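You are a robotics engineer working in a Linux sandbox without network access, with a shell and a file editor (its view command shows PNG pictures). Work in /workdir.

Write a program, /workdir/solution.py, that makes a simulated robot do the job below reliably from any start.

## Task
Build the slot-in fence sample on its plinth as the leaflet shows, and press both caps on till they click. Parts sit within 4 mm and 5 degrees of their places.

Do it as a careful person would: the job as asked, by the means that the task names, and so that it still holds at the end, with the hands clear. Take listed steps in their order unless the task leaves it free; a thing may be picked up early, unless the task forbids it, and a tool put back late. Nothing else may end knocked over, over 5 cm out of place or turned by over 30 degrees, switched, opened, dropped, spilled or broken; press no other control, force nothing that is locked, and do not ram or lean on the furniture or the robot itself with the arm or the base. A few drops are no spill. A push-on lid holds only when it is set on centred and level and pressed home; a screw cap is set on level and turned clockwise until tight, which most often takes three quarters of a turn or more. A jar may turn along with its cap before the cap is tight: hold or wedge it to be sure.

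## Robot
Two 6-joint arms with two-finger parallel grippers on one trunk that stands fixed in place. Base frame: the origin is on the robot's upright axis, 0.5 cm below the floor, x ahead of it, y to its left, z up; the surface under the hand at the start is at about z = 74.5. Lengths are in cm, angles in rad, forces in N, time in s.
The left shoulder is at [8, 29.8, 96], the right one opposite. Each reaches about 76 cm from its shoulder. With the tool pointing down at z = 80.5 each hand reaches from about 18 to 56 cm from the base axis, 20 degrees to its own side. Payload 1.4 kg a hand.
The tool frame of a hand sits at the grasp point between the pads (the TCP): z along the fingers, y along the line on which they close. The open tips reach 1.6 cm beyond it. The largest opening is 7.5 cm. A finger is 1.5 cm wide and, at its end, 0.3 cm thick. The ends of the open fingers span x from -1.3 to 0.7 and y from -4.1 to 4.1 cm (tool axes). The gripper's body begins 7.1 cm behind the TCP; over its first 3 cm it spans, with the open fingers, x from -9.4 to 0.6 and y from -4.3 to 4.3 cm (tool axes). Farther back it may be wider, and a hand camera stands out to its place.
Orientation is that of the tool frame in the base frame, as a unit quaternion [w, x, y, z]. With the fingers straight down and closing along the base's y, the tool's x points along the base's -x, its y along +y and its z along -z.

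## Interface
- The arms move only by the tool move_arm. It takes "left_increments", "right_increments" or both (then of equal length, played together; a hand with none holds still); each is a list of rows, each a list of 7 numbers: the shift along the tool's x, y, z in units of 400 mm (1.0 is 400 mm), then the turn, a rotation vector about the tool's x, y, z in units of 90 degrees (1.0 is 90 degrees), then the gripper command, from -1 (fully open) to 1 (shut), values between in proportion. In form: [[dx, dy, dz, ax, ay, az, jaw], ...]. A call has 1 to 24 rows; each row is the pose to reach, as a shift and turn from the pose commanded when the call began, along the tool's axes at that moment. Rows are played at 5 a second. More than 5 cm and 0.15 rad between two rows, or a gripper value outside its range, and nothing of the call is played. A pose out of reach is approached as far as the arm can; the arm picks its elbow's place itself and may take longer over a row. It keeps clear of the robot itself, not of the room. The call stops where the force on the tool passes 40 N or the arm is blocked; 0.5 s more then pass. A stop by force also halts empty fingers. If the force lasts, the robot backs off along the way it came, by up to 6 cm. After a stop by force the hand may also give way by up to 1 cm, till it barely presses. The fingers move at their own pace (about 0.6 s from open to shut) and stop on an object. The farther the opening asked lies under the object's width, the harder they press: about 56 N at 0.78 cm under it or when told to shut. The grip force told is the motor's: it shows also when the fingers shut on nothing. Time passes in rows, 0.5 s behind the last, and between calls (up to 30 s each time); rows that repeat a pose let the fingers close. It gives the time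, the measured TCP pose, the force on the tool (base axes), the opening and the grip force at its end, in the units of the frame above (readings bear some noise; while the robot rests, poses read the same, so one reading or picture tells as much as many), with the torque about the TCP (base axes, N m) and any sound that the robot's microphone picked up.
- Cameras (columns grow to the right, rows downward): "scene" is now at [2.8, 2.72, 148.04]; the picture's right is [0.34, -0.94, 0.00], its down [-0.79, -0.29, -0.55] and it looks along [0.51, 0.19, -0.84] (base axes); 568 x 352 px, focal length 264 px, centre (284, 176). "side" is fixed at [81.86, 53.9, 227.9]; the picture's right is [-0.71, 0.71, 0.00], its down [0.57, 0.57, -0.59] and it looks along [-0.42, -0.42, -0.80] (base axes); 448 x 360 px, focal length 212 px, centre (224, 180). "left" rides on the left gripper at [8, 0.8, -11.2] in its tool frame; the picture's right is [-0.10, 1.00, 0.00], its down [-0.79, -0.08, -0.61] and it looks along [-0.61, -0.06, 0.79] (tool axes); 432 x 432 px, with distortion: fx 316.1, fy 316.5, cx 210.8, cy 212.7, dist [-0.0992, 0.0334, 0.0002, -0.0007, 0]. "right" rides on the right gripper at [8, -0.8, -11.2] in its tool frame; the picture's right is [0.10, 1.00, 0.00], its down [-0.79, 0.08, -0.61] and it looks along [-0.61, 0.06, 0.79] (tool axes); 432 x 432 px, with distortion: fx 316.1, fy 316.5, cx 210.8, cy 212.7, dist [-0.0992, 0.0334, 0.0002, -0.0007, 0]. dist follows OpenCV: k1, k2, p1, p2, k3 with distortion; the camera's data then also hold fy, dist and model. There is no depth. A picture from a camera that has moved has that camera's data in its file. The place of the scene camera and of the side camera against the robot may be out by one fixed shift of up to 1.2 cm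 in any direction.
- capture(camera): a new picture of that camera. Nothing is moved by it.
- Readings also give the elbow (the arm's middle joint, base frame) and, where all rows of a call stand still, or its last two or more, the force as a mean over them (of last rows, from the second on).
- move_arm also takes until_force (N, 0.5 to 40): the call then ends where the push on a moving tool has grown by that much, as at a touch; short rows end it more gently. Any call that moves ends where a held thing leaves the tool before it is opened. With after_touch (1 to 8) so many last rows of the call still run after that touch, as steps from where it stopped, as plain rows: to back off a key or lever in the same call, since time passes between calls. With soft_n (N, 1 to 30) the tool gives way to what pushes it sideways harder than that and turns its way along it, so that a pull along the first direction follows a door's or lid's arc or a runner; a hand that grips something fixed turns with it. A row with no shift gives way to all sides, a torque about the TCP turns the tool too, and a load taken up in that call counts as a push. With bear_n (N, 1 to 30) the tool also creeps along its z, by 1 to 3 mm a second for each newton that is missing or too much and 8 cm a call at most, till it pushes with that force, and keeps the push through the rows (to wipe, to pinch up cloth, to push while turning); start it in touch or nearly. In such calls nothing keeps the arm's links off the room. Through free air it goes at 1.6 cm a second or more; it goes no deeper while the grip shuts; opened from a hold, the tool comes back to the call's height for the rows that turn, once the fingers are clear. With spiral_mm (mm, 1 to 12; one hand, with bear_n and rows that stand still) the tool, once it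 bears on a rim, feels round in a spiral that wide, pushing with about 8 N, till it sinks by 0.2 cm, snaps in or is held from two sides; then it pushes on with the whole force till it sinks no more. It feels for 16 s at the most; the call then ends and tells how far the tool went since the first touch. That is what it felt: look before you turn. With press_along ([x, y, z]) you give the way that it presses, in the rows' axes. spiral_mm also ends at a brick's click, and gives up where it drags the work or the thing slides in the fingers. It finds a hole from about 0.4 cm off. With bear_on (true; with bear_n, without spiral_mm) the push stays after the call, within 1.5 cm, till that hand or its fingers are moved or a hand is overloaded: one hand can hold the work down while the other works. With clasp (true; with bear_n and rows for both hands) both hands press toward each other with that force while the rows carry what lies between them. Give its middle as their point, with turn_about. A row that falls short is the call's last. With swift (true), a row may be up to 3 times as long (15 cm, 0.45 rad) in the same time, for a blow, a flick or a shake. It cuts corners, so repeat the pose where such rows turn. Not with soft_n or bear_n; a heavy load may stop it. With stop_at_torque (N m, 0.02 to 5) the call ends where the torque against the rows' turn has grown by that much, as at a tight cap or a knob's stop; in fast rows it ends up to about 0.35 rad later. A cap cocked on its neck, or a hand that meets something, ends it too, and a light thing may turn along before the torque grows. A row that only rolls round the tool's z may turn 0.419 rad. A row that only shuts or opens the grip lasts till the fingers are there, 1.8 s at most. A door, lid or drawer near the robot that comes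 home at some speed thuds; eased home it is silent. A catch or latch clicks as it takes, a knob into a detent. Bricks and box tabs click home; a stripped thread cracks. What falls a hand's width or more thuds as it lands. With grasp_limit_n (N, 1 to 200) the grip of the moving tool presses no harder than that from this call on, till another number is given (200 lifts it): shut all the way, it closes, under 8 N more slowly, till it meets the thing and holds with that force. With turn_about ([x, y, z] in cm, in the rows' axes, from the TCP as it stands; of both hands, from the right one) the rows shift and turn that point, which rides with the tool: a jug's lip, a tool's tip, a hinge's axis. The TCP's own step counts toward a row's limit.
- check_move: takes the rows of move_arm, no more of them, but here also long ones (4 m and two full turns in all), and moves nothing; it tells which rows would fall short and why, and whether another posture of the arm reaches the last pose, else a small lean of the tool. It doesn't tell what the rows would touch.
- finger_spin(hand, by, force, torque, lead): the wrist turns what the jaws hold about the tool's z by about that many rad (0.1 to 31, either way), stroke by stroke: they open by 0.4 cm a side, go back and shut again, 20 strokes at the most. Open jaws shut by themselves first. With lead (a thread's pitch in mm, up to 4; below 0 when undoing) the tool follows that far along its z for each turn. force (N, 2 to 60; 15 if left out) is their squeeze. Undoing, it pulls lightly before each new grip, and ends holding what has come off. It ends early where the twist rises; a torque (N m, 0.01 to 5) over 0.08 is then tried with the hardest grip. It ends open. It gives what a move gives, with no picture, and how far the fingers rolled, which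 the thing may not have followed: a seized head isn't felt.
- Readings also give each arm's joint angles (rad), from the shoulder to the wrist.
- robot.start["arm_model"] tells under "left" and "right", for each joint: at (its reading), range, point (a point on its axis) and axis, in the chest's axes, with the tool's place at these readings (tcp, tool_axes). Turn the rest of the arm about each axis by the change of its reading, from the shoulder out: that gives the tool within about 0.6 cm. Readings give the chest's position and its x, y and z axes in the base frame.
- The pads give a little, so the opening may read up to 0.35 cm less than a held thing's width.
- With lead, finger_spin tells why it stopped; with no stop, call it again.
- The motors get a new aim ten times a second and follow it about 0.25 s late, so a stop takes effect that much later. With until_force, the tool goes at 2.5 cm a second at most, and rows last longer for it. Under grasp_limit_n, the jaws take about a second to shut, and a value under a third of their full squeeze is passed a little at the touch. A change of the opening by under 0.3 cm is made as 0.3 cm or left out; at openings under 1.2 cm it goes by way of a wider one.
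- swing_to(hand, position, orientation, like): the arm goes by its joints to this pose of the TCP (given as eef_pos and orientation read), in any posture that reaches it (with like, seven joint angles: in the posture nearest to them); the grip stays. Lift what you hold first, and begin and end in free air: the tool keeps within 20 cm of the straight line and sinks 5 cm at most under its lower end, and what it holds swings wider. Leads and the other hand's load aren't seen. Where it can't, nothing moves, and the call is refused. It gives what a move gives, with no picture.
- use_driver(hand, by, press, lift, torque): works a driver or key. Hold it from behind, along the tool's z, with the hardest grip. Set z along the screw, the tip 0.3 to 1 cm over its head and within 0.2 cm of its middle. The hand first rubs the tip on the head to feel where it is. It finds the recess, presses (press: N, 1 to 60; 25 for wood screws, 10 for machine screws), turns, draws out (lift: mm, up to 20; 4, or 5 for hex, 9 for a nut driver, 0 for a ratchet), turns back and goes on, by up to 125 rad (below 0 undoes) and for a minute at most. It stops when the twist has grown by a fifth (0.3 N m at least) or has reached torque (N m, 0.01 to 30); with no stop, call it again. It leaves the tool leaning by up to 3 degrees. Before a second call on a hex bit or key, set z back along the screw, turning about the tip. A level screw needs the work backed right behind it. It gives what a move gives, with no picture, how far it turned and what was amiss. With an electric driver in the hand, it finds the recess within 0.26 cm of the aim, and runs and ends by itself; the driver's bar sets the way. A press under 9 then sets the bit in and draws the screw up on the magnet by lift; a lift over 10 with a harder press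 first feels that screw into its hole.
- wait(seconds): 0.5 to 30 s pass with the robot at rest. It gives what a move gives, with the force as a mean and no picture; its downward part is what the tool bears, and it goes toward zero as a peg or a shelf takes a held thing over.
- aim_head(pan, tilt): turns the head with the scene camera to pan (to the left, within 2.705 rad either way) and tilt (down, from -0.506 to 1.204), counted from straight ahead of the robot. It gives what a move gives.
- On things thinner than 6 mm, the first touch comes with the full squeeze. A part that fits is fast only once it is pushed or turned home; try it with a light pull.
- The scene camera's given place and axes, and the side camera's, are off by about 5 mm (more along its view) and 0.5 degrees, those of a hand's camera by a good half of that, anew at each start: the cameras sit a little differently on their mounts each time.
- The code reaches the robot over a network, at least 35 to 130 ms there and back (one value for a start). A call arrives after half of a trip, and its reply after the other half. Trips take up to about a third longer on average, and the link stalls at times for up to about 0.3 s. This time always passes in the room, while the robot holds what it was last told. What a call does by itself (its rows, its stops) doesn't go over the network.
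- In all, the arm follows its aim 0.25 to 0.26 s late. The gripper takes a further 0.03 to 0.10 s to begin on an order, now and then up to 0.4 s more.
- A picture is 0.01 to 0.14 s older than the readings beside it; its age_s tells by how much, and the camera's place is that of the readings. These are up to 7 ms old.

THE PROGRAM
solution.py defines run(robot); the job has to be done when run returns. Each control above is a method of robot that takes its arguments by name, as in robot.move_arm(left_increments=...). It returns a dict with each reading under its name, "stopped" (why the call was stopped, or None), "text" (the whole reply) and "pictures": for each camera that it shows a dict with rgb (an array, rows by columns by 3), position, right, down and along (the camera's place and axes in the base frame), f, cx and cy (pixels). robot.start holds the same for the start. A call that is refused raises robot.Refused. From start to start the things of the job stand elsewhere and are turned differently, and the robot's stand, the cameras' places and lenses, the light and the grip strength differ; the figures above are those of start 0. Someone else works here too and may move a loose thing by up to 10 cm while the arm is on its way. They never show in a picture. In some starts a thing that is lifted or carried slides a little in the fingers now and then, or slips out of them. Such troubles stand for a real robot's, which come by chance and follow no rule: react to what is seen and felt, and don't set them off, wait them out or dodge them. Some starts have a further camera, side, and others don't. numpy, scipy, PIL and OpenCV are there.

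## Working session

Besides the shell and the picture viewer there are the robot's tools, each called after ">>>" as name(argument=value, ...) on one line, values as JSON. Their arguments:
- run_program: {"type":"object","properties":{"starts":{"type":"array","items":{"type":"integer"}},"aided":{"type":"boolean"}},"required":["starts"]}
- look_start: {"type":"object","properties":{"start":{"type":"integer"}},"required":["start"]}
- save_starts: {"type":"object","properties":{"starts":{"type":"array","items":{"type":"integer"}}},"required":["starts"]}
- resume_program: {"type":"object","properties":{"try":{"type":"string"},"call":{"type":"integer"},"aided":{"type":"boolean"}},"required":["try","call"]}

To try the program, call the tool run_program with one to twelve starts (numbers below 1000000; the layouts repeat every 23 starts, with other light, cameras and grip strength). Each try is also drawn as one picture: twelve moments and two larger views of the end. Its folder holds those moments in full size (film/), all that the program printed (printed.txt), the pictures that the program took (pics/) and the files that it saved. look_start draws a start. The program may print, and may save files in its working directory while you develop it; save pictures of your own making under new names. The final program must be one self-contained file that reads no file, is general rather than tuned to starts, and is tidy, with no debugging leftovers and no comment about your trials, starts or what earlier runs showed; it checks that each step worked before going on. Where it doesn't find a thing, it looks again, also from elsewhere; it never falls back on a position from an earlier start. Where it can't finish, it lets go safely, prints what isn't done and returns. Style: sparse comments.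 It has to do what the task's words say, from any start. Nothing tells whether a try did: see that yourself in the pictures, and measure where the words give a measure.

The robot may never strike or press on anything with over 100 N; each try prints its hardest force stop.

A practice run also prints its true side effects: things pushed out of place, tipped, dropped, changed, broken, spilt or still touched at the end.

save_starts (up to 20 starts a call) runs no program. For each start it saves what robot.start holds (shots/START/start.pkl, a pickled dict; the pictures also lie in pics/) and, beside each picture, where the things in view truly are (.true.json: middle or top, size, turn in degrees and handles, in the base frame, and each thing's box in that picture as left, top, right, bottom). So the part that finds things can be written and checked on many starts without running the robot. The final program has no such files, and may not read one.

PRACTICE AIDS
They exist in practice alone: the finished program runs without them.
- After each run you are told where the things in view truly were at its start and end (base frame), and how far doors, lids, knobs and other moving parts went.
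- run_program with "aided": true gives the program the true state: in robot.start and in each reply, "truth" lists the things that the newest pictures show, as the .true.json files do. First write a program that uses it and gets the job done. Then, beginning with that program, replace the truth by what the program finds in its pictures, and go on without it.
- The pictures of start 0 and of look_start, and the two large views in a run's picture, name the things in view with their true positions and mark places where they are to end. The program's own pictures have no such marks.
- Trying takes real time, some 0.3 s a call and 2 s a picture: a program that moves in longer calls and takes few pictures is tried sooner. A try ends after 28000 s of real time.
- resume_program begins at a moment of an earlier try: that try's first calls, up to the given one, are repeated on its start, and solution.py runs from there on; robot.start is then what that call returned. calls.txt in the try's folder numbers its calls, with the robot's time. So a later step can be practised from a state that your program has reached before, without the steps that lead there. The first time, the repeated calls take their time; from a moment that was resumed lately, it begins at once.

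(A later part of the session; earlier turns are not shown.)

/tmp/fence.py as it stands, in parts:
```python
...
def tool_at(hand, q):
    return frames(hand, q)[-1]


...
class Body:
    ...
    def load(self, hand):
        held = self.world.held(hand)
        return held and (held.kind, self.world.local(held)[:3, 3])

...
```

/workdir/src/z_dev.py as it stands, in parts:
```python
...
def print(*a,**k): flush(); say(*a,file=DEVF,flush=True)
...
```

>>> run_program(starts=[100,101,102,103,104,105,106,107,108,109,110,111], aided=true)

```text
start 100: the program ran to its end; ended at 1196 s after 538 calls; force stops 0; side effects: none; picture: runs/036_start100/film.png
truly, at the start (base frame, cm): fence plinth middle [60.7, 3.3, 76.6], turned -96.0 degrees; grooved post middle [70.2, 34.4, 84.9], turned -117.0 degrees; grooved post middle [67.9, -24.2, 84.9], turned -87.0 degrees; fence rail middle [50.6, 29.8, 74.8], turned -97.0 degrees; larch slat middle [37.8, -15.7, 75.4], turned -96.0 degrees; larch slat middle [38.9, 28.0, 75.4], turned -70.0 degrees; larch slat middle [52.4, -28.2, 75.4], turned -86.0 degrees; teal slat middle [56.3, 39.3, 75.4], turned -85.0 degrees; larch slat middle [61.4, 34.4, 75.4], turned -91.0 degrees; fence rail middle [47.8, -22.8, 74.8], turned -94.0 degrees; pyramid cap middle [44.5, 12.8, 75.0], turned -115.0 degrees; pyramid cap middle [43.0, 3.4, 75.0], turned -87.0 degrees
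truly, at the end (base frame, cm): fence plinth middle [60.7, 3.3, 76.6], turned -96.0 degrees; grooved post middle [61.7, 13.9, 87.5], turned -96.0 degrees; grooved post middle [59.6, -7.3, 87.5], turned -96.0 degrees; fence rail middle [60.7, 3.2, 96.5], turned -95.0 degrees; larch slat middle [60.7, 3.3, 85.5], turned 85.0 degrees; larch slat middle [60.7, 3.1, 82.6], turned -96.0 degrees; larch slat middle [60.7, 3.3, 88.4], turned -95.0 degrees; teal slat middle [60.7, 3.3, 91.3], turned 85.0 degrees; larch slat middle [60.7, 3.2, 94.2], turned -95.0 degrees; fence rail middle [60.6, 3.4, 80.3], turned -96.0 degrees; pyramid cap middle [61.7, 13.9, 98.8], turned -96.0 degrees; pyramid cap middle [59.6, -7.3, 98.8], turned 175.0 degrees
T2: rail is not where it was
T2: rail lay badly in hand
T3: larch is not where it was
T6: stopped in row 5 (left hand): held thing left tool; commanded pose is 
done 11 calls 538 looks 135 real 1529

start 101: the program ran to its end; ended at 1118 s after 515 calls; force stops 0; side effects: none; picture: runs/036_start101/film.png
truly, at the start (base frame, cm): fence plinth middle [55.8, 8.1, 75.8], turned -93.0 degrees; grooved post middle [68.4, 31.7, 84.7], turned -111.0 degrees; grooved post middle [61.6, -21.2, 84.7], turned -121.0 degrees; fence rail middle [50.3, 38.0, 73.9], turned -96.0 degrees; larch slat middle [31.5, -19.1, 74.6], turned -94.0 degrees; larch slat middle [36.0, 34.4, 74.6], turned -91.0 degrees; larch slat middle [53.0, -25.1, 74.6], turned -92.0 degrees; teal slat middle [56.0, 40.8, 74.6], turned -98.0 degrees; larch slat middle [62.5, 38.6, 74.6], turned -96.0 degrees; fence rail middle [47.0, -26.4, 73.9], turned -102.0 degrees; pyramid cap middle [43.4, 19.7, 74.2], turned -99.0 degrees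; pyramid cap middle [43.5, -2.2, 74.2], turned -90.0 degrees
truly, at the end (base frame, cm): fence plinth middle [55.8, 8.1, 75.8], turned -93.0 degrees; grooved post middle [56.4, 19.4, 87.5], turned -93.0 degrees; grooved post middle [55.1, -3.2, 87.5], turned -93.0 degrees; fence rail middle [55.7, 8.2, 97.1], turned 87.0 degrees; larch slat middle [55.7, 8.0, 82.3], turned -93.0 degrees; larch slat middle [55.7, 8.1, 85.3], turned -93.0 degrees; larch slat middle [55.7, 8.2, 88.4], turned -93.0 degrees; teal slat middle [55.7, 8.1, 91.5], turned -93.0 degrees; larch slat middle [55.7, 8.2, 94.6], turned -93.0 degrees; fence rail middle [55.7, 8.1, 79.8], turned -93.0 degrees; pyramid cap middle [56.4, 19.4, 99.4], turned -3.0 degrees; pyramid cap middle [55.1, -3.2, 99.4], turned -94.0 degrees
T3: larch is not made out over its place
done 11 calls 515 looks 129 real 1477

start 102: the program ran to its end; ended at 1172 s after 537 calls; force stops 0; side effects: none; picture: runs/036_start102/film.png
truly, at the start (base frame, cm): fence plinth middle [52.5, 21.3, 76.3], turned -79.0 degrees; grooved post middle [61.6, 50.0, 85.5], turned -49.0 degrees; grooved post middle [62.4, -0.2, 85.5], turned -39.0 degrees; fence rail middle [37.9, 54.8, 74.4], turned -97.0 degrees; larch slat middle [36.4, -5.5, 75.0], turned -92.0 degrees; larch slat middle [26.3, 47.4, 75.0], turned -71.0 degrees; larch slat middle [57.6, -12.2, 75.0], turned -67.0 degrees; teal slat middle [52.4, 56.7, 75.0], turned -79.0 degrees; larch slat middle [47.6, 55.5, 75.0], turned -78.0 degrees; fence rail middle [51.5, -10.6, 74.4], turned -76.0 degrees; pyramid cap middle [36.0, 25.1, 74.6], turned -107.0 degrees; pyramid cap middle [37.8, 14.6, 74.6], turned -80.0 degrees
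truly, at the end (base frame, cm): fence plinth middle [52.5, 21.3, 76.3], turned -79.0 degrees; grooved post middle [50.4, 32.8, 88.3], turned -79.0 degrees; grooved post middle [54.7, 9.9, 88.3], turned -80.0 degrees; fence rail middle [52.5, 21.4, 98.2], turned 101.0 degrees; larch slat middle [52.5, 21.3, 83.0], turned -79.0 degrees; larch slat middle [52.5, 21.3, 86.1], turned -79.0 degrees; larch slat middle [52.5, 21.3, 89.3], turned -79.0 degrees; teal slat middle [52.5, 21.4, 92.5], turned 101.0 degrees; larch slat middle [52.5, 21.4, 95.7], turned -79.0 degrees; fence rail middle [52.5, 21.2, 80.4], turned -79.0 degrees; pyramid cap middle [50.4, 32.8, 100.7], turned -169.0 degrees; pyramid cap middle [54.7, 9.9, 100.7], turned 10.0 degrees
T6: stopped in row 20 (left hand): held thing left tool; commanded pose is
done 11 calls 537 looks 127 real 1529

start 103: the program ran to its end; ended at 1121 s after 505 calls; force stops 0; side effects: none; picture: runs/036_start103/film.png
truly, at the start (base frame, cm): fence plinth middle [56.1, 16.1, 76.8], turned -82.0 degrees; grooved post middle [64.6, 39.2, 85.8], turned -64.0 degrees; grooved post middle [67.9, -9.5, 85.8], turned -46.0 degrees; fence rail middle [43.7, 48.2, 74.9], turned -82.0 degrees; larch slat middle [45.5, -7.0, 75.5], turned -97.0 degrees; larch slat middle [34.6, 35.0, 75.5], turned -106.0 degrees; larch slat middle [57.8, -18.1, 75.5], turned -80.0 degrees; teal slat middle [50.1, 50.3, 75.5], turned -91.0 degrees; larch slat middle [56.7, 50.1, 75.5], turned -80.0 degrees; fence rail middle [53.7, -19.0, 74.9], turned -84.0 degrees; pyramid cap middle [39.7, 18.8, 75.1], turned -106.0 degrees; pyramid cap middle [43.9, 8.1, 75.1], turned -69.0 degrees
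truly, at the end (base frame, cm): fence plinth middle [56.1, 16.1, 76.8], turned -82.0 degrees; grooved post middle [54.5, 27.5, 88.6], turned -81.0 degrees; grooved post middle [57.8, 4.7, 88.6], turned -82.0 degrees; fence rail middle [56.2, 16.2, 98.4], turned -82.0 degrees; larch slat middle [56.1, 16.0, 83.3], turned -82.0 degrees; larch slat middle [56.1, 16.1, 86.5], turned 98.0 degrees; larch slat middle [56.1, 16.2, 89.6], turned 98.0 degrees; teal slat middle [56.1, 16.1, 92.8], turned 98.0 degrees; larch slat middle [56.2, 16.2, 95.9], turned 98.0 degrees; fence rail middle [56.1, 16.0, 80.8], turned -82.0 degrees; pyramid cap middle [54.5, 27.5, 100.8], turned -81.0 degrees; pyramid cap middle [57.8, 4.7, 100.8], turned -82.0 degrees
T3: larch is not where it was
done 11 calls 505 looks 127 real 1484

start 104: the program ran to its end; ended at 1425 s after 603 calls; force stops 0; side effects: none; picture: runs/036_start104/film.png
truly, at the start (base frame, cm): fence plinth middle [56.0, 20.3, 75.9], turned -80.0 degrees; grooved post middle [56.2, 54.8, 84.0], turned -78.0 degrees; grooved post middle [67.0, -2.8, 84.0], turned -46.0 degrees; fence rail middle [38.0, 48.5, 74.2], turned -78.0 degrees; larch slat middle [51.5, -14.8, 74.7], turned -90.0 degrees; larch slat middle [32.5, 37.5, 74.7], turned -97.0 degrees; larch slat middle [60.8, -11.9, 74.7], turned -93.0 degrees; teal slat middle [40.6, 56.0, 74.7], turned -78.0 degrees; larch slat middle [49.2, 47.7, 74.7], turned -80.0 degrees; fence rail middle [38.6, -3.2, 74.2], turned -69.0 degrees; pyramid cap middle [39.4, 21.1, 74.3], turned -75.0 degrees; pyramid cap middle [43.9, 12.1, 74.3], turned -58.0 degrees; fence sample leaflet middle [72.5, 29.1, 86.1], turned -76.0 degrees
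truly, at the end (base frame, cm): fence plinth middle [56.0, 20.3, 75.9], turned -80.0 degrees; grooved post middle [54.3, 30.4, 86.5], turned -80.0 degrees; grooved post middle [57.7, 10.1, 86.5], turned -80.0 degrees; fence rail middle [38.0, 48.5, 74.2], turned -78.0 degrees; larch slat middle [64.1, 20.5, 74.7], turned -76.0 degrees; larch slat middle [56.0, 20.2, 81.7], turned -80.0 degrees; larch slat middle [56.0, 20.2, 84.6], turned 100.0 degrees; teal slat middle [56.0, 20.2, 90.2], turned 100.0 degrees; larch slat middle [56.0, 20.2, 87.4], turned 100.0 degrees; fence rail middle [56.0, 20.2, 79.5], turned -80.0 degrees; pyramid cap middle [39.4, 21.1, 74.3], turned -75.0 degrees; pyramid cap middle [43.9, 12.1, 74.3], turned -58.0 degrees
T4: larch is not made out over its place
T4: larch is not in its place
T4: there is no way to take larch
T4: there is no way to take larch
T4: there is no way to take larch
T4: there is no way to take larch
T7: there is no way to take larch
T7: there is no way to take larch
T7: there is no way to take larch
T7: there is no way to take larch
T7: there is no way to take larch
T7: there is no way to take larch
T7: larch is not where it was thought
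T7: there is no way to take larch
T7: there is no way to take larch
T7: there is no way to take larch
GAVE UP there is no way to take the larch
done 7 calls 603 looks 166 real 1689

start 105: the program ran to its end; ended at 1145 s after 535 calls; force stops 0; side effects: none; picture: runs/036_start105/film.png
truly, at the start (base frame, cm): fence plinth middle [56.9, 3.0, 75.7], turned -99.0 degrees; grooved post middle [73.4, 28.1, 84.0], turned -82.0 degrees; grooved post middle [58.3, -19.1, 84.0], turned -66.0 degrees; fence rail middle [53.2, 38.4, 73.9], turned -105.0 degrees; larch slat middle [30.8, -12.7, 74.5], turned -104.0 degrees; larch slat middle [41.8, 32.4, 74.5], turned -80.0 degrees; larch slat middle [52.8, -32.5, 74.5], turned -101.0 degrees; teal slat middle [58.4, 34.2, 74.5], turned -100.0 degrees; larch slat middle [65.5, 33.0, 74.5], turned -97.0 degrees; fence rail middle [36.7, -11.5, 73.9], turned -93.0 degrees; pyramid cap middle [45.4, 5.6, 74.1], turned -105.0 degrees; pyramid cap middle [43.5, -2.0, 74.1], turned -97.0 degrees
truly, at the end (base frame, cm): fence plinth middle [56.9, 2.9, 75.7], turned -99.0 degrees; grooved post middle [58.6, 13.4, 86.6], turned -99.0 degrees; grooved post middle [55.1, -7.5, 86.6], turned -99.0 degrees; fence rail middle [56.9, 2.9, 95.6], turned 81.0 degrees; larch slat middle [56.8, 2.8, 81.7], turned -99.0 degrees; larch slat middle [56.9, 2.9, 84.6], turned -99.0 degrees; larch slat middle [56.9, 2.9, 87.5], turned -99.0 degrees; teal slat middle [56.9, 2.9, 90.4], turned -99.0 degrees; larch slat middle [56.9, 2.9, 93.3], turned -99.0 degrees; fence rail middle [56.9, 3.0, 79.4], turned -99.0 degrees; pyramid cap middle [58.6, 13.4, 97.9], turned -99.0 degrees; pyramid cap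 middle [55.1, -7.5, 97.9], turned 170.0 degrees
T7: larch did not go in
done 11 calls 535 looks 130 real 1532

start 106: the program ran to its end; ended at 1436 s after 650 calls; force stops 0; side effects: none; picture: runs/036_start106/film.png
truly, at the start (base frame, cm): fence plinth middle [57.9, 13.3, 77.2], turned -82.0 degrees; grooved post middle [66.5, 39.1, 86.0], turned -109.0 degrees; grooved post middle [62.9, -12.1, 86.0], turned -59.0 degrees; fence rail middle [45.5, 45.4, 75.2], turned -89.0 degrees; larch slat middle [38.0, -13.8, 75.9], turned -119.0 degrees; larch slat middle [38.2, 40.8, 75.9], turned -98.0 degrees; larch slat middle [54.6, -18.5, 75.9], turned -93.0 degrees; teal slat middle [53.1, 45.4, 75.9], turned -84.0 degrees; larch slat middle [59.0, 47.4, 75.9], turned -99.0 degrees; fence rail middle [49.3, -21.1, 75.2], turned -88.0 degrees; pyramid cap middle [45.8, 17.4, 75.5], turned -89.0 degrees; pyramid cap middle [43.1, 3.9, 75.5], turned -104.0 degrees
truly, at the end (base frame, cm): fence plinth middle [57.9, 13.3, 77.2], turned -82.0 degrees; grooved post middle [56.3, 24.5, 88.8], turned -82.0 degrees; grooved post middle [59.6, 2.0, 88.8], turned -82.0 degrees; fence rail middle [58.0, 13.1, 98.5], turned 98.0 degrees; larch slat middle [57.9, 13.2, 83.6], turned 98.0 degrees; larch slat middle [58.0, 13.1, 86.7], turned -82.0 degrees; larch slat middle [58.0, 13.1, 89.8], turned -82.0 degrees; teal slat middle [58.0, 13.1, 92.9], turned 98.0 degrees; larch slat middle [58.0, 13.1, 96.0], turned -82.0 degrees; fence rail middle [57.9, 13.1, 81.1], turned -82.0 degrees; pyramid cap middle [56.3, 24.5, 100.9], turned -82.0 degrees; pyramid cap middle [59.6, 2.0, 100.9], turned -171.0 degrees
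T0: post has caught on something
T0: post has shifted in fingers
T2: grip missed rail
T2: rail lay badly in hand
T7: larch did not go in
T8: grip missed rail
done 11 calls 650 looks 148 real 1874

start 107: the program ran to its end; ended at 1096 s after 482 calls; force stops 0; side effects: none; picture: runs/036_start107/film.png
truly, at the start (base frame, cm): fence plinth middle [54.0, 14.7, 76.4], turned -81.0 degrees; grooved post middle [62.7, 39.9, 84.4], turned -80.0 degrees; grooved post middle [61.9, -13.1, 84.4], turned -70.0 degrees; fence rail middle [33.2, 35.5, 74.7], turned -97.0 degrees; larch slat middle [37.6, -14.2, 75.3], turned -110.0 degrees; larch slat middle [40.5, 50.9, 75.3], turned -72.0 degrees; larch slat middle [55.9, -15.9, 75.3], turned -75.0 degrees; teal slat middle [49.6, 46.8, 75.3], turned -87.0 degrees; larch slat middle [55.3, 46.5, 75.3], turned -71.0 degrees; fence rail middle [48.8, -15.8, 74.7], turned -82.0 degrees; pyramid cap middle [39.8, 15.6, 74.9], turned -77.0 degrees; pyramid cap middle [43.7, 6.1, 74.9], turned -83.0 degrees
truly, at the end (base frame, cm): fence plinth middle [54.0, 14.7, 76.4], turned -81.0 degrees; grooved post middle [52.3, 24.7, 86.9], turned -81.0 degrees; grooved post middle [55.5, 4.5, 86.9], turned -81.0 degrees; fence rail middle [54.0, 14.5, 80.0], turned 99.0 degrees; larch slat middle [53.9, 14.5, 82.2], turned -81.0 degrees; larch slat middle [54.0, 14.5, 87.8], turned -81.0 degrees; larch slat middle [54.0, 14.5, 85.0], turned 99.0 degrees; teal slat middle [54.0, 14.5, 90.6], turned -81.0 degrees; larch slat middle [53.9, 14.5, 93.4], turned -81.0 degrees; fence rail middle [53.9, 14.5, 95.6], turned -81.0 degrees; pyramid cap middle [52.3, 24.7, 97.8], turned -82.0 degrees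; pyramid cap middle [55.5, 4.5, 97.8], turned -171.0 degrees
done 11 calls 482 looks 122 real 1429

start 108: the program ran to its end; ended at 1123 s after 518 calls; force stops 0; side effects: none; picture: runs/036_start108/film.png
truly, at the start (base frame, cm): fence plinth middle [58.5, 7.9, 76.4], turned -85.0 degrees; grooved post middle [73.3, 33.1, 85.2], turned -114.0 degrees; grooved post middle [70.0, -21.2, 85.2], turned -54.0 degrees; fence rail middle [47.9, 41.9, 74.5], turned -87.0 degrees; larch slat middle [31.5, -12.7, 75.1], turned -82.0 degrees; larch slat middle [36.1, 40.2, 75.1], turned -55.0 degrees; larch slat middle [54.7, -22.2, 75.1], turned -87.0 degrees; teal slat middle [55.1, 42.4, 75.1], turned -81.0 degrees; larch slat middle [64.2, 40.9, 75.1], turned -98.0 degrees; fence rail middle [48.0, -21.9, 74.5], turned -85.0 degrees; pyramid cap middle [39.9, 15.1, 74.7], turned -126.0 degrees; pyramid cap middle [42.3, 5.0, 74.7], turned -87.0 degrees
truly, at the end (base frame, cm): fence plinth middle [58.5, 7.9, 76.4], turned -85.0 degrees; grooved post middle [57.5, 19.1, 87.9], turned -85.0 degrees; grooved post middle [59.5, -3.4, 87.9], turned -85.0 degrees; fence rail middle [58.5, 7.8, 97.5], turned 95.0 degrees; larch slat middle [58.5, 7.9, 82.8], turned -85.0 degrees; larch slat middle [58.5, 7.7, 85.8], turned 95.0 degrees; larch slat middle [58.5, 7.9, 88.9], turned -85.0 degrees; teal slat middle [58.5, 7.8, 92.0], turned 95.0 degrees; larch slat middle [58.5, 7.8, 95.0], turned 95.0 degrees; fence rail middle [58.5, 7.9, 80.3], turned 95.0 degrees; pyramid cap middle [57.5, 19.1, 99.9], turned -175.0 degrees; pyramid cap middle [59.5, -3.4, 99.9], turned -175.0 degrees
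T2: rail is not where it was
done 11 calls 518 looks 126 real 1459

start 109: the program ran to its end; ended at 1183 s after 516 calls; force stops 0; side effects: none; picture: runs/036_start109/film.png
truly, at the start (base frame, cm): fence plinth middle [60.8, 7.6, 76.7], turned -91.0 degrees; grooved post middle [68.2, 38.1, 85.2], turned -113.0 degrees; grooved post middle [61.3, -17.3, 85.2], turned -103.0 degrees; fence rail middle [49.7, 38.0, 74.9], turned -82.0 degrees; larch slat middle [43.8, -10.9, 75.5], turned -87.0 degrees; larch slat middle [40.2, 42.6, 75.5], turned -108.0 degrees; larch slat middle [49.9, -11.8, 75.5], turned -88.0 degrees; teal slat middle [55.5, 40.9, 75.5], turned -91.0 degrees; larch slat middle [60.7, 35.7, 75.5], turned -94.0 degrees; fence rail middle [37.8, -12.5, 74.9], turned -93.0 degrees; pyramid cap middle [43.0, 20.2, 75.1], turned -60.0 degrees; pyramid cap middle [49.4, 12.6, 75.1], turned -85.0 degrees
truly, at the end (base frame, cm): fence plinth middle [60.8, 7.6, 76.7], turned -91.0 degrees; grooved post middle [61.0, 18.4, 87.8], turned -91.0 degrees; grooved post middle [60.4, -3.2, 87.8], turned -91.0 degrees; fence rail middle [60.7, 7.5, 97.0], turned -91.0 degrees; larch slat middle [60.7, 7.6, 82.9], turned -91.0 degrees; larch slat middle [60.7, 7.5, 88.7], turned -91.0 degrees; larch slat middle [60.7, 7.5, 85.8], turned 89.0 degrees; teal slat middle [60.7, 7.5, 91.7], turned 89.0 degrees; larch slat middle [60.7, 7.5, 94.6], turned 89.0 degrees; fence rail middle [60.7, 7.7, 80.5], turned -91.0 degrees; pyramid cap middle [60.4, -3.2, 99.3], turned -91.0 degrees; pyramid cap middle [61.0, 18.4, 99.3], turned -92.0 degrees
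T1: there is no place to look from
T6: stopped in row 4 (left hand): held thing left tool; commanded pose is 
T8: stopped in row 24 (left hand): held thing left tool; commanded pose is
done 11 calls 516 looks 127 real 1527

start 110: the program ran to its end; ended at 1248 s after 557 calls; force stops 0; side effects: none; picture: runs/036_start110/film.png
truly, at the start (base frame, cm): fence plinth middle [54.1, 16.9, 76.7], turned -83.0 degrees; grooved post middle [65.8, 46.4, 84.6], turned -98.0 degrees; grooved post middle [65.9, -6.7, 84.6], turned -101.0 degrees; fence rail middle [41.5, 44.3, 74.9], turned -89.0 degrees; larch slat middle [41.8, -17.9, 75.5], turned -109.0 degrees; larch slat middle [24.5, 39.3, 75.5], turned -98.0 degrees; larch slat middle [58.2, -13.7, 75.5], turned -75.0 degrees; teal slat middle [48.0, 45.4, 75.5], turned -74.0 degrees; larch slat middle [58.6, 49.4, 75.5], turned -76.0 degrees; fence rail middle [51.7, -18.7, 74.9], turned -78.0 degrees; pyramid cap middle [38.9, 26.0, 75.1], turned -87.0 degrees; pyramid cap middle [44.0, 8.7, 75.1], turned -58.0 degrees; fence sample leaflet middle [78.1, 21.4, 88.1], turned -82.0 degrees
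truly, at the end (base frame, cm): fence plinth middle [54.1, 16.9, 76.7], turned -83.0 degrees; grooved post middle [52.8, 26.9, 87.1], turned -83.0 degrees; grooved post middle [55.3, 6.8, 87.1], turned -83.0 degrees; fence rail middle [54.0, 16.9, 95.7], turned 97.0 degrees; larch slat middle [54.0, 16.8, 82.4], turned -83.0 degrees; larch slat middle [54.0, 16.8, 85.2], turned 97.0 degrees; larch slat middle [54.0, 16.8, 88.0], turned 97.0 degrees; teal slat middle [54.0, 16.9, 90.7], turned -83.0 degrees; larch slat middle [54.0, 16.9, 93.5], turned 97.0 degrees; fence rail middle [54.0, 16.8, 80.2], turned 97.0 degrees; pyramid cap middle [52.8, 26.9, 97.9], turned 7.0 degrees; pyramid cap middle [55.3, 6.8, 97.9], turned -82.0 degrees
T2: rail did not go in
T2: rail is not made out over its place
done 11 calls 557 looks 139 real 1697

start 111: the program ran to its end; ended at 1088 s after 479 calls; force stops 0; side effects: none; picture: runs/036_start111/film.png
truly, at the start (base frame, cm): fence plinth middle [50.8, 25.0, 76.3], turned -70.0 degrees; grooved post middle [58.4, 53.1, 84.9], turned -73.0 degrees; grooved post middle [61.6, 2.1, 84.9], turned -64.0 degrees; fence rail middle [33.5, 52.0, 74.4], turned -78.0 degrees; larch slat middle [35.7, -6.5, 75.0], turned -67.0 degrees; larch slat middle [27.1, 47.9, 75.0], turned -78.0 degrees; larch slat middle [44.5, -9.7, 75.0], turned -74.0 degrees; teal slat middle [39.5, 53.2, 75.0], turned -69.0 degrees; larch slat middle [45.0, 57.4, 75.0], turned -75.0 degrees; fence rail middle [51.6, -11.5, 74.4], turned -82.0 degrees; pyramid cap middle [35.4, 26.5, 74.6], turned -98.0 degrees; pyramid cap middle [41.8, 12.6, 74.6], turned -61.0 degrees
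truly, at the end (base frame, cm): fence plinth middle [50.8, 25.0, 76.3], turned -70.0 degrees; grooved post middle [47.1, 35.4, 87.6], turned -71.0 degrees; grooved post middle [54.5, 14.6, 87.6], turned -71.0 degrees; fence rail middle [50.8, 25.1, 97.0], turned 110.0 degrees; larch slat middle [50.8, 25.0, 82.5], turned -70.0 degrees; larch slat middle [50.8, 25.0, 88.5], turned -70.0 degrees; larch slat middle [50.8, 25.0, 85.5], turned -70.0 degrees; teal slat middle [50.8, 25.1, 91.6], turned 110.0 degrees; larch slat middle [50.8, 25.1, 94.6], turned 110.0 degrees; fence rail middle [50.8, 24.9, 80.1], turned -70.0 degrees; pyramid cap middle [47.1, 35.4, 99.3], turned -161.0 degrees; pyramid cap middle [54.5, 14.6, 99.3], turned -70.0 degrees
done 11 calls 479 looks 117 real 1390
```

```bash
cd /workdir && awk '/CHECKPOINT p4/,/no way to take/' runs/036_start104/dev.txt | cut -c1-260 | head -60
```

```text
CHECKPOINT p4 217 clock 473.7 real 578
  look 55 @ 219 s | plinth n92 s0.9 1.00 z0 | rail n22 s0.8 1.00 z0 | larch n33 s0.7 1.00 z0 + n6 s0.8 1.00 z0 | larch n30 s0.7 1.00 z0 + n6 s0.7 1.00 z0 | teal n32 s0.7 1.00 z0 + n7 s0.7 1.00 z0 | larch n36 s0.8 1.00 z0 + n6 s0.9 1.00 z0 | cap n12 s0.9 1.00 z
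  look 56 @ 221 r | plinth n51 s5.1 1.00 z3 | larch n120 s1.0 1.00 z0 + n24 s1.0 1.00 z0 | larch! n120 s1.0 0.40 z0
inspect larch [ 51.48 -14.72  74.27] [ 0. -0.  1.] true [51.5, -14.8, 74.7] y-90.0 t0 
fetch larch [ 51.46 -14.65  74.27] cost 2.25 right tip -0 [42.89 -8.74 85.21]
  look 57 @ 223 r | plinth n114 s1.8 1.00 z2 + n33 s0.8 0.92 z0 | larch n96 s5.6 0.99 z0 + n13 s4.4 0.92 z0
  look 58 @ 225 r | larch n101 s10.5 0.64 z9 +! n18 s2.1 0.00 z0
  took larch right off [-0.18  0.25  0.1 ] opening 1.61 1.5979604571273223
  look 59 @ 232 l | larch n57 s6.7 0.82 z0 +! n15 s9.2 0.13 z5
  look 60 @ 234 l | larch n58 s4.5 0.80 z0 +! n18 s10.0 0.28 z2
  took larch left off [-0.11 -0.03  0.19] opening 2.73 2.732606935560924
low [1. 1. 0.] grip left [-0.34  0.94 -0.    2.39 -0.64  0.  ]
  look 61 @ 244 r | plinth n36 s2.8 0.68 z3 | post n60 s1.0 0.89 z3 +! n11 s0.5 0.69 z0 | post n62 s1.9 0.96 z1 +! n35 s1.1 0.53 z1 | larch! n65 s3.7 0.26 z28 | larch! n60 s4.5 0.13 z23 | larch! n59 s6.3 0.15 z21 +! n101 s14.2 0.12 z29 +! n49 s15.6 0.61 z6 +! 
  obs False 0.49 off mm [-0.23 -0.03 -1.02] deg [-0.07  0.16 -0.19]
  look 62 @ 246 r | post n40 s2.0 0.96 z1 + n7 s1.2 0.71 z0 | post n65 s0.8 0.98 z0 + n12 s0.6 1.00 z2 +! n43 s4.2 0.48 z23 +! n47 s10.7 0.58 z21
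  obs False 0.49 off mm [-0.   -0.28  0.04] deg [-0.   -0.    0.01]
  look 63 @ 248 r | post n68 s2.8 0.90 z2 + n19 s1.8 0.89 z1 | larch! n38 s4.3 0.44 z0 +! n44 s8.8 0.21 z16 +! n44 s9.1 0.18 z18 +! n80 s10.4 0.30 z11 +! n74 s13.5 0.41 z4 +! n77 s13.5 0.34 z1 | larch! n46 s8.2 0.22 z6
  obs False 0.49 off mm [-0.05 -0.42 -0.03] deg [-0.01 -0.    0.02]
TROUBLE the larch is not made out over its place
  look 64 @ 251 r | post n33 s3.4 1.00 z1 + n17 s2.2 1.00 z0 | post n63 s1.0 0.98 z4 | larch n29 s5.8 0.82 z0 + n20 s9.0 1.00 z8 | larch n38 s5.9 0.88 z0 + n20 s9.3 1.00 z1 | larch n46 s6.0 0.83 z0 + n20 s9.7 1.00 z0 | larch n55 s6.1 0.69 z0 + n20 s10.0 1.00 z
examined [56.6  14.52 99.89] [-0.09 -0.38  0.92] true [56.7, 14.2, 100.2] y-81.0 t22
  look 65 @ 254 s | plinth n18 s0.9 1.00 z0 | larch n33 s0.7 1.00 z0 + n6 s0.8 1.00 z0 | cap n12 s0.9 1.00 z0 | cap n12 s0.9 0.92 z0
low [1. 1. 0.] grip left [-0.34  0.94  0.   -4.11 -0.63 -0.01]
  look 66 @ 259 r | plinth n123 s4.3 0.95 z1 | post n46 s1.5 0.89 z2 + n59 s1.2 0.97 z1 | larch n43 s4.8 0.73 z0 + n40 s3.8 0.88 z1
  obs True 0.18 off mm [-0.88 -1.08  0.02] deg [-0.09  0.28 -0.21]
  look 67 @ 261 r | post n67 s2.4 0.95 z2 + n14 s1.7 1.00 z0 | post n112 s1.3 0.95 z1 + n70 s1.0 1.00 z12 | larch n23 s1.6 1.00 z0 + n31 s0.8 1.00 z1
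  obs True 0.07 off mm [-0.17 -0.14  0.18] deg [-0.04 -0.16 -0.04]
  start off mm [-0.92  0.15 -0.12] deg [ 0.08 -0.02  0.24]
  entered 1.92 off mm [ -2.51   0.16 -21.52] deg [-1.41  1.29  0.13]
  look 68 @ 265 r | post n113 s1.6 0.97 z1 + n66 s0.9 1.00 z1 | larch! n18 s2.5 0.42 z0
DEPTH larch 1.92 off mm [ -2.3    0.37 -21.5 ] deg [-1.41  1.29  0.24] true [55.9, 20.2, 96.5] y-81.0 t1
down 7.37 7.56 off mm [ 0.58 -0.64 -2.25] deg [-0.36  0.15 -0.11]
down 2.70 2.87 off mm [ 0.26 -0.06 -2.5 ] deg [-0.28  0.49 -0.2 ]
down 0.94 1.20 off mm [-0.43  0.36 -2.63] deg [-0.14  0.04 -0.2 ]
  look 69 @ 275 l | plinth n114 s3.7 1.00 z0 | post! n101 s2.5 0.97 z39 | post n85 s1.2 0.96 z1 + n20 s0.5 1.00 z1 | larch! n102 s2.4 0.53 z0 | larch n89 s18.2 0.86 z6
SEATED larch 0.8 off mm [  0.24  -1.16 -26.75] deg [ 2.2  -1.68 -3.13] TRUE [  1.2   0.8 -29.3] y0 t0 
TROUBLE the larch is not in its place
  look 70 @ 278 s | plinth n92 s0.9 0.97 z0 | rail n22 s0.8 1.00 z0 | larch n33 s0.7 1.00 z0 + n6 s0.8 1.00 z0 | larch n30 s0.7 1.00 z0 + n6 s0.7 1.00 z0 | teal n32 s0.7 1.00 z0 + n7 s0.7 1.00 z0 | cap n12 s0.9 1.00 z0 | cap n12 s0.9 0.92 z0
  look 71 @ 280 l | plinth n145 s4.7 0.97 z0 | post n87 s3.0 0.98 z25 + n32 s1.2 1.00 z12 | post n100 s2.1 0.90 z2 +! n78 s0.9 0.47 z1 | larch n106 s2.4 0.91 z3
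SEATED larch 0.6 off mm [  0.33  -0.91 -27.35] deg [ 1.1   0.22 -0.27] TRUE [  1.2   0.8 -29.2] y0 t0 
TROUBLE there is no way to take the larch
```

```bash
cd /workdir && awk '/CHECKPOINT p3/,/CHECKPOINT p4/' runs/036_start104/dev.txt | cut -c1-300 | head -60; cat tools/shows.py | head -30
```

```text
CHECKPOINT p3 175 clock 382.9 real 451
  look 45 @ 177 s | plinth n101 s0.9 1.00 z0 | rail n22 s0.8 1.00 z0 | larch n33 s1.0 1.00 z0 + n6 s0.8 1.00 z0 | larch n33 s0.7 1.00 z0 + n6 s0.8 1.00 z0 | larch n30 s0.7 1.00 z0 + n6 s0.7 1.00 z0 | teal n32 s0.8 1.00 z0 + n7 s0.8 1.00 z0 | larch n36 s0.8 1.00 z0 + n6 s0.9 1.00 z0 | cap n12 s0.9 1.
  look 46 @ 179 l | plinth n111 s2.9 0.94 z2 | larch n120 s1.0 0.95 z0 + n20 s1.0 1.00 z0 | larch! n120 s1.0 0.44 z0
inspect larch [32.08 38.18 74.28] [-0. -0.  1.] true [32.5, 37.5, 74.7] y-97.0 t0 
fetch larch [32.11 38.1  74.28] cost 1.65 left tip -0 [38.86 21.09 88.82]
  look 47 @ 181 l | larch n94 s5.5 1.00 z0 + n12 s5.3 1.00 z0
  look 48 @ 183 l | larch n66 s9.1 0.94 z0 + n16 s2.5 0.75 z0
  took larch left off [-0.07  0.08 -0.  ] opening 1.61 1.5968968468688067
  look 49 @ 190 r | plinth n168 s3.0 0.91 z6 | post n56 s0.6 0.64 z0 + n7 s0.4 1.00 z0 | post n64 s0.5 0.90 z0 + n14 s0.5 1.00 z0 | larch n89 s6.0 0.94 z1 + n17 s9.2 1.00 z0
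  look 50 @ 192 r | plinth n141 s1.5 0.99 z0 | post n43 s0.5 0.80 z0 + n7 s0.4 1.00 z0 | post n83 s0.4 0.94 z0 + n14 s0.3 0.93 z0 | larch n56 s4.1 0.96 z0 + n19 s2.4 1.00 z0
  took larch right off [ 0.05  0.06 -0.02] opening 2.73 2.730788099083344
low [-1.  1.  0.] grip right [-0.34  0.94  0.    2.24 -0.72 -0.  ]
  look 51 @ 202 l | plinth n84 s2.4 1.00 z0 | post n31 s1.6 0.97 z1 + n54 s1.2 0.95 z2 | post n34 s0.9 0.66 z1 | larch n41 s4.7 0.90 z1 + n35 s4.4 0.85 z0
  obs True 0.21 off mm [ 0.35 -1.38 -0.82] deg [ 0.37 -0.12  0.54]
  look 52 @ 204 l | post n47 s2.1 1.00 z1 +! n72 s2.0 0.67 z0 | post n60 s1.0 1.00 z1 | larch n69 s2.2 0.94 z0 + n37 s1.8 0.82 z1
  obs True 0.08 off mm [-0.6   0.08  0.25] deg [0.18 0.02 0.11]
  start off mm [ 2.17  1.84 -3.17] deg [-0.32 -0.05 -0.43]
  entered 2.70 off mm [  3.04   1.57 -30.04] deg [-1.74 -1.71 -0.11]
  look 53 @ 208 l | post n47 s1.5 1.00 z0 +! n72 s1.1 0.50 z0 | post n24 s0.9 1.00 z1 + n15 s0.7 0.89 z0 | larch n64 s2.8 0.91 z0
DEPTH larch 2.73 off mm [  3.2    1.29 -30.64] deg [-1.75 -1.9  -0.1 ] true [56.1, 20.2, 95.6] y-80.0 t2
down 9.00 9.59 off mm [-0.22 -0.49 -6.91] deg [-0.49 -0.59 -0.06]
down 3.97 4.50 off mm [-0.79 -2.14 -5.99] deg [-0.66 -0.36  0.05]
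down 0.97 1.20 off mm [ 0.03 -2.69 -2.39] deg [-0.4  -0.03  0.24]
  look 54 @ 217 l | plinth n175 s2.7 0.89 z2 | post n83 s1.4 0.98 z0 + n25 s0.7 1.00 z0 | post n102 s1.7 0.97 z1 +! n56 s0.8 0.41 z0 | larch n112 s2.1 0.97 z2
SEATED larch 0.6 off mm [ 0.01 -0.84 -1.23] deg [-0.2  -0.12  0.35] TRUE [ 2.  -0.3 -1. ] y0 t0 
CHECKPOINT p4 217 clock 473.7 real 578
from lib import *
# shows.py cols scale run:look,look ...
sc=float(sys.argv[2]); ims=[]
for a in sys.argv[3:]:
    run,ks=a.split(':'); L=load(run)['looks']
    for k in ks.split(','):
        l=L[int(k)]; im=cv2.imdecode(l['pic']['rgb'],1)[...,::-1]; im=cv2.resize((255*(im/255)**.7).astype(np.uint8),None,fx=sc,fy=sc,interpolation=cv2.INTER_CUBIC)
        if not os.environ.get('RAW'):
            for ok,f in l['fits']: dots(im,f,ok,sc)
        cv2.putText(im,run[9:]+':'+k+l['cam'][0],(3,16),0,.6,(0,255,255),2); ims.append(im)
sheet(ims,int(sys.argv[1]))
```

```bash
cd /workdir/tools && export OMP_NUM_THREADS=1 && RAW=1 python shows.py 3 1.2 036_start104:64,66,67,68,69,71 && sed -n 262,277p ../runs/036_start104/calls.txt | cut -c1-200; python - <<'E'
import pickle,numpy as np
np.set_printoptions(precision=2,suppress=True,linewidth=200)
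L=pickle.load(open('/workdir/runs/036_start104/log.pkl','rb'))
for m in L['moves']:
    if 260<=m['n']<=276: print(m['n'],m['h'],len(m['aims']),m['F'],m['op'],m['clock'])
E
```

```text
262 581.8 s move_arm
263 587.2 s move_arm
264 589.6 s move_arm
265 589.7 s capture
266 591.4 s move_arm
267 593.2 s move_arm
268 594.5 s move_arm
269 595.7 s move_arm
270 596.9 s move_arm
271 602.3 s move_arm
272 603.1 s move_arm
273 608.8 s move_arm
274 611.6 s move_arm
275 611.7 s capture
276 614.3 s wait
277 618.3 s move_arm
260 right 21 [3.5, 1.3, -0.3] 7.5 580.5
262 left 2 [-0.4, -0.1, 1.2] 2.73 581.8
264 left 33 [-1.5, 0.7, 0.5] 2.73 589.6
266 left 5 [-2.2, 1.9, 1.1] 2.73 591.4
267 left 6 [-2.3, -0.3, 1.2] 2.73 593.2
268 left 3 [-1.1, 0.2, 0.8] 2.73 594.5
269 left 2 [0.6, 0.0, 0.1] 3.44 595.7
270 left 3 [1.6, -0.7, -2.9] 3.44 596.9
272 right 25 [1.0, -0.8, 1.8] 7.5 603.1
274 left 34 [-2.3, -0.8, 0.0] 7.44 611.6
```

View /workdir/v/a.png

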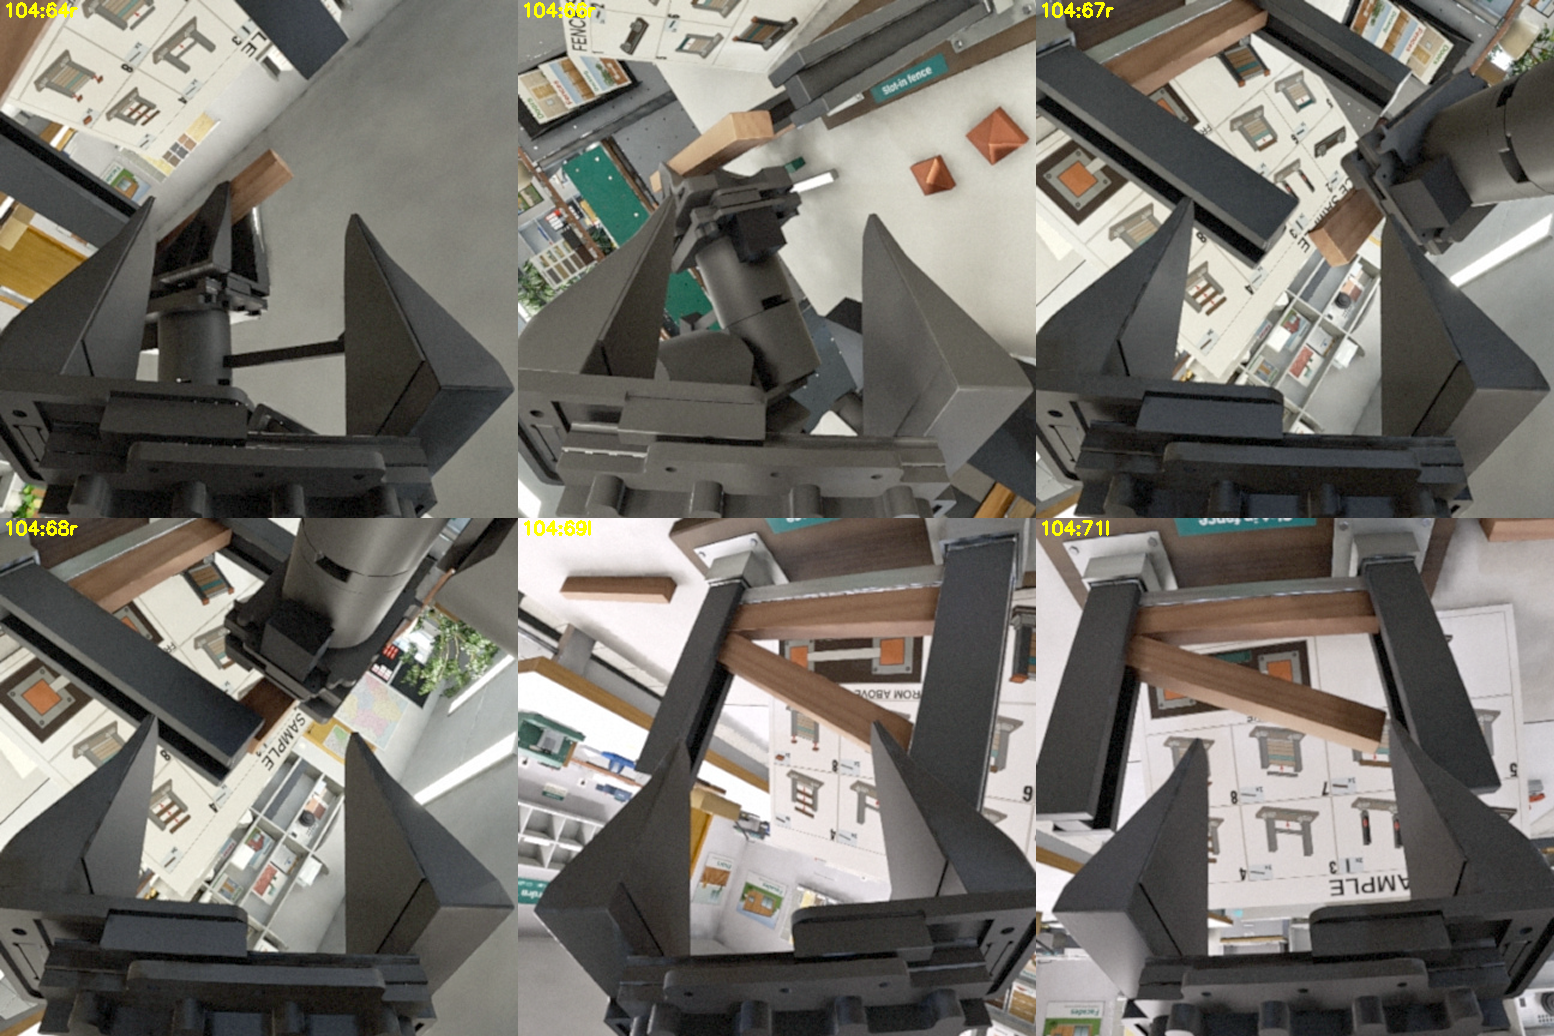

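```bash
cd /workdir/tools && export OMP_NUM_THREADS=1 && python - <<'E'
from lib import *
L=load('036_start104')
for m in L['moves']:
    if 268<=m['n']<=270: print(m['n'],m['h'],tool_at(m['h'],m['q'])[:3,3]-tool_at(m['h'],m['q0'])[:3,3])
E
cat tr.sh; ./tr.sh 036 'grip missed' 5 200; ./tr.sh 036 'no place to look' 4 200
```

```text
268 left [ 0.032  0.073 -1.732]
269 left [ 0.119 -0.009  0.327]
270 left [-0.271  0.182  3.14 ]
#!/bin/bash
# tr.sh runprefix pattern lines width
for r in /workdir/runs/$1*; do grep -q "TROUBLE.*$2" $r/dev.txt && { echo "== ${r##*/}"; grep -v '^  look [0-9]* @ [0-9]* s ' $r/dev.txt | grep -B$3 "TROUBLE.*$2" | sed -E 's/ +/ /g; s/\| (plinth|post) n[0-9]+ s[0-9.]+ [0-9.]+ z[0-9]+( \+!? n[0-9]+ s[0-9.]+ [0-9.]+ z[0-9]+)?/P/g; s/([0-9]\.[0-9])[0-9]([] ])/\1\2/g; s/off mm //; s/ deg / /' | cut -c1-${4:-130}; }; done
== 036_start106
 look 44 @ 210 r P | rail n62 s8.1 0.9 z0 + n7 s2.1 1.0 z1
 took rail right off [-0.1 0.0 0.0] opening 1.7 1.7526674302439447
 look 45 @ 217 l | rail n86 s7.4 0.6 z11 +! n13 s7.9 0.3 z0
 look 46 @ 219 l | rail n85 s4.6 0.6 z0 +! n14 s8.5 0.4 z0
 took rail left off [-0.5 2. 0.2] opening 0.0 1.7526674302439447
TROUBLE the grip missed the rail
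--
inspect rail [44.0 46.1 75. ] [-0. -0. 1.] true [45.5, 45.4, 75.2] y-89.0 t0 
fetch rail [44.0 46.1 75. ] cost 1.6 left tip -0 [44.1 5.0 95.8]
 look 117 @ 524 l | rail n74 s6.4 1.0 z1
 look 118 @ 526 l | rail n78 s10.2 0.7 z15 +! n20 s4.5 0.0 z2
 took rail left off [0.0 0.0 0.0] opening 0.0 1.7490130556370467
TROUBLE the grip missed the rail
== 036_start109
 start [1.7 0.9 1.1] [-0.3 -0.1 0.0]
 entered 2.6 [ -1.6 -1.5 -26.5] [ 0.0 -0.4 -0.4]
 look 31 @ 115 l P
DEPTH post 2.6 [ -1.6 -1.6 -26.5] [ 0.0 -0.4 -0.4] true [60.6, -3.3, 88.1] y-92.0 t1
TROUBLE there is no place to look from
```

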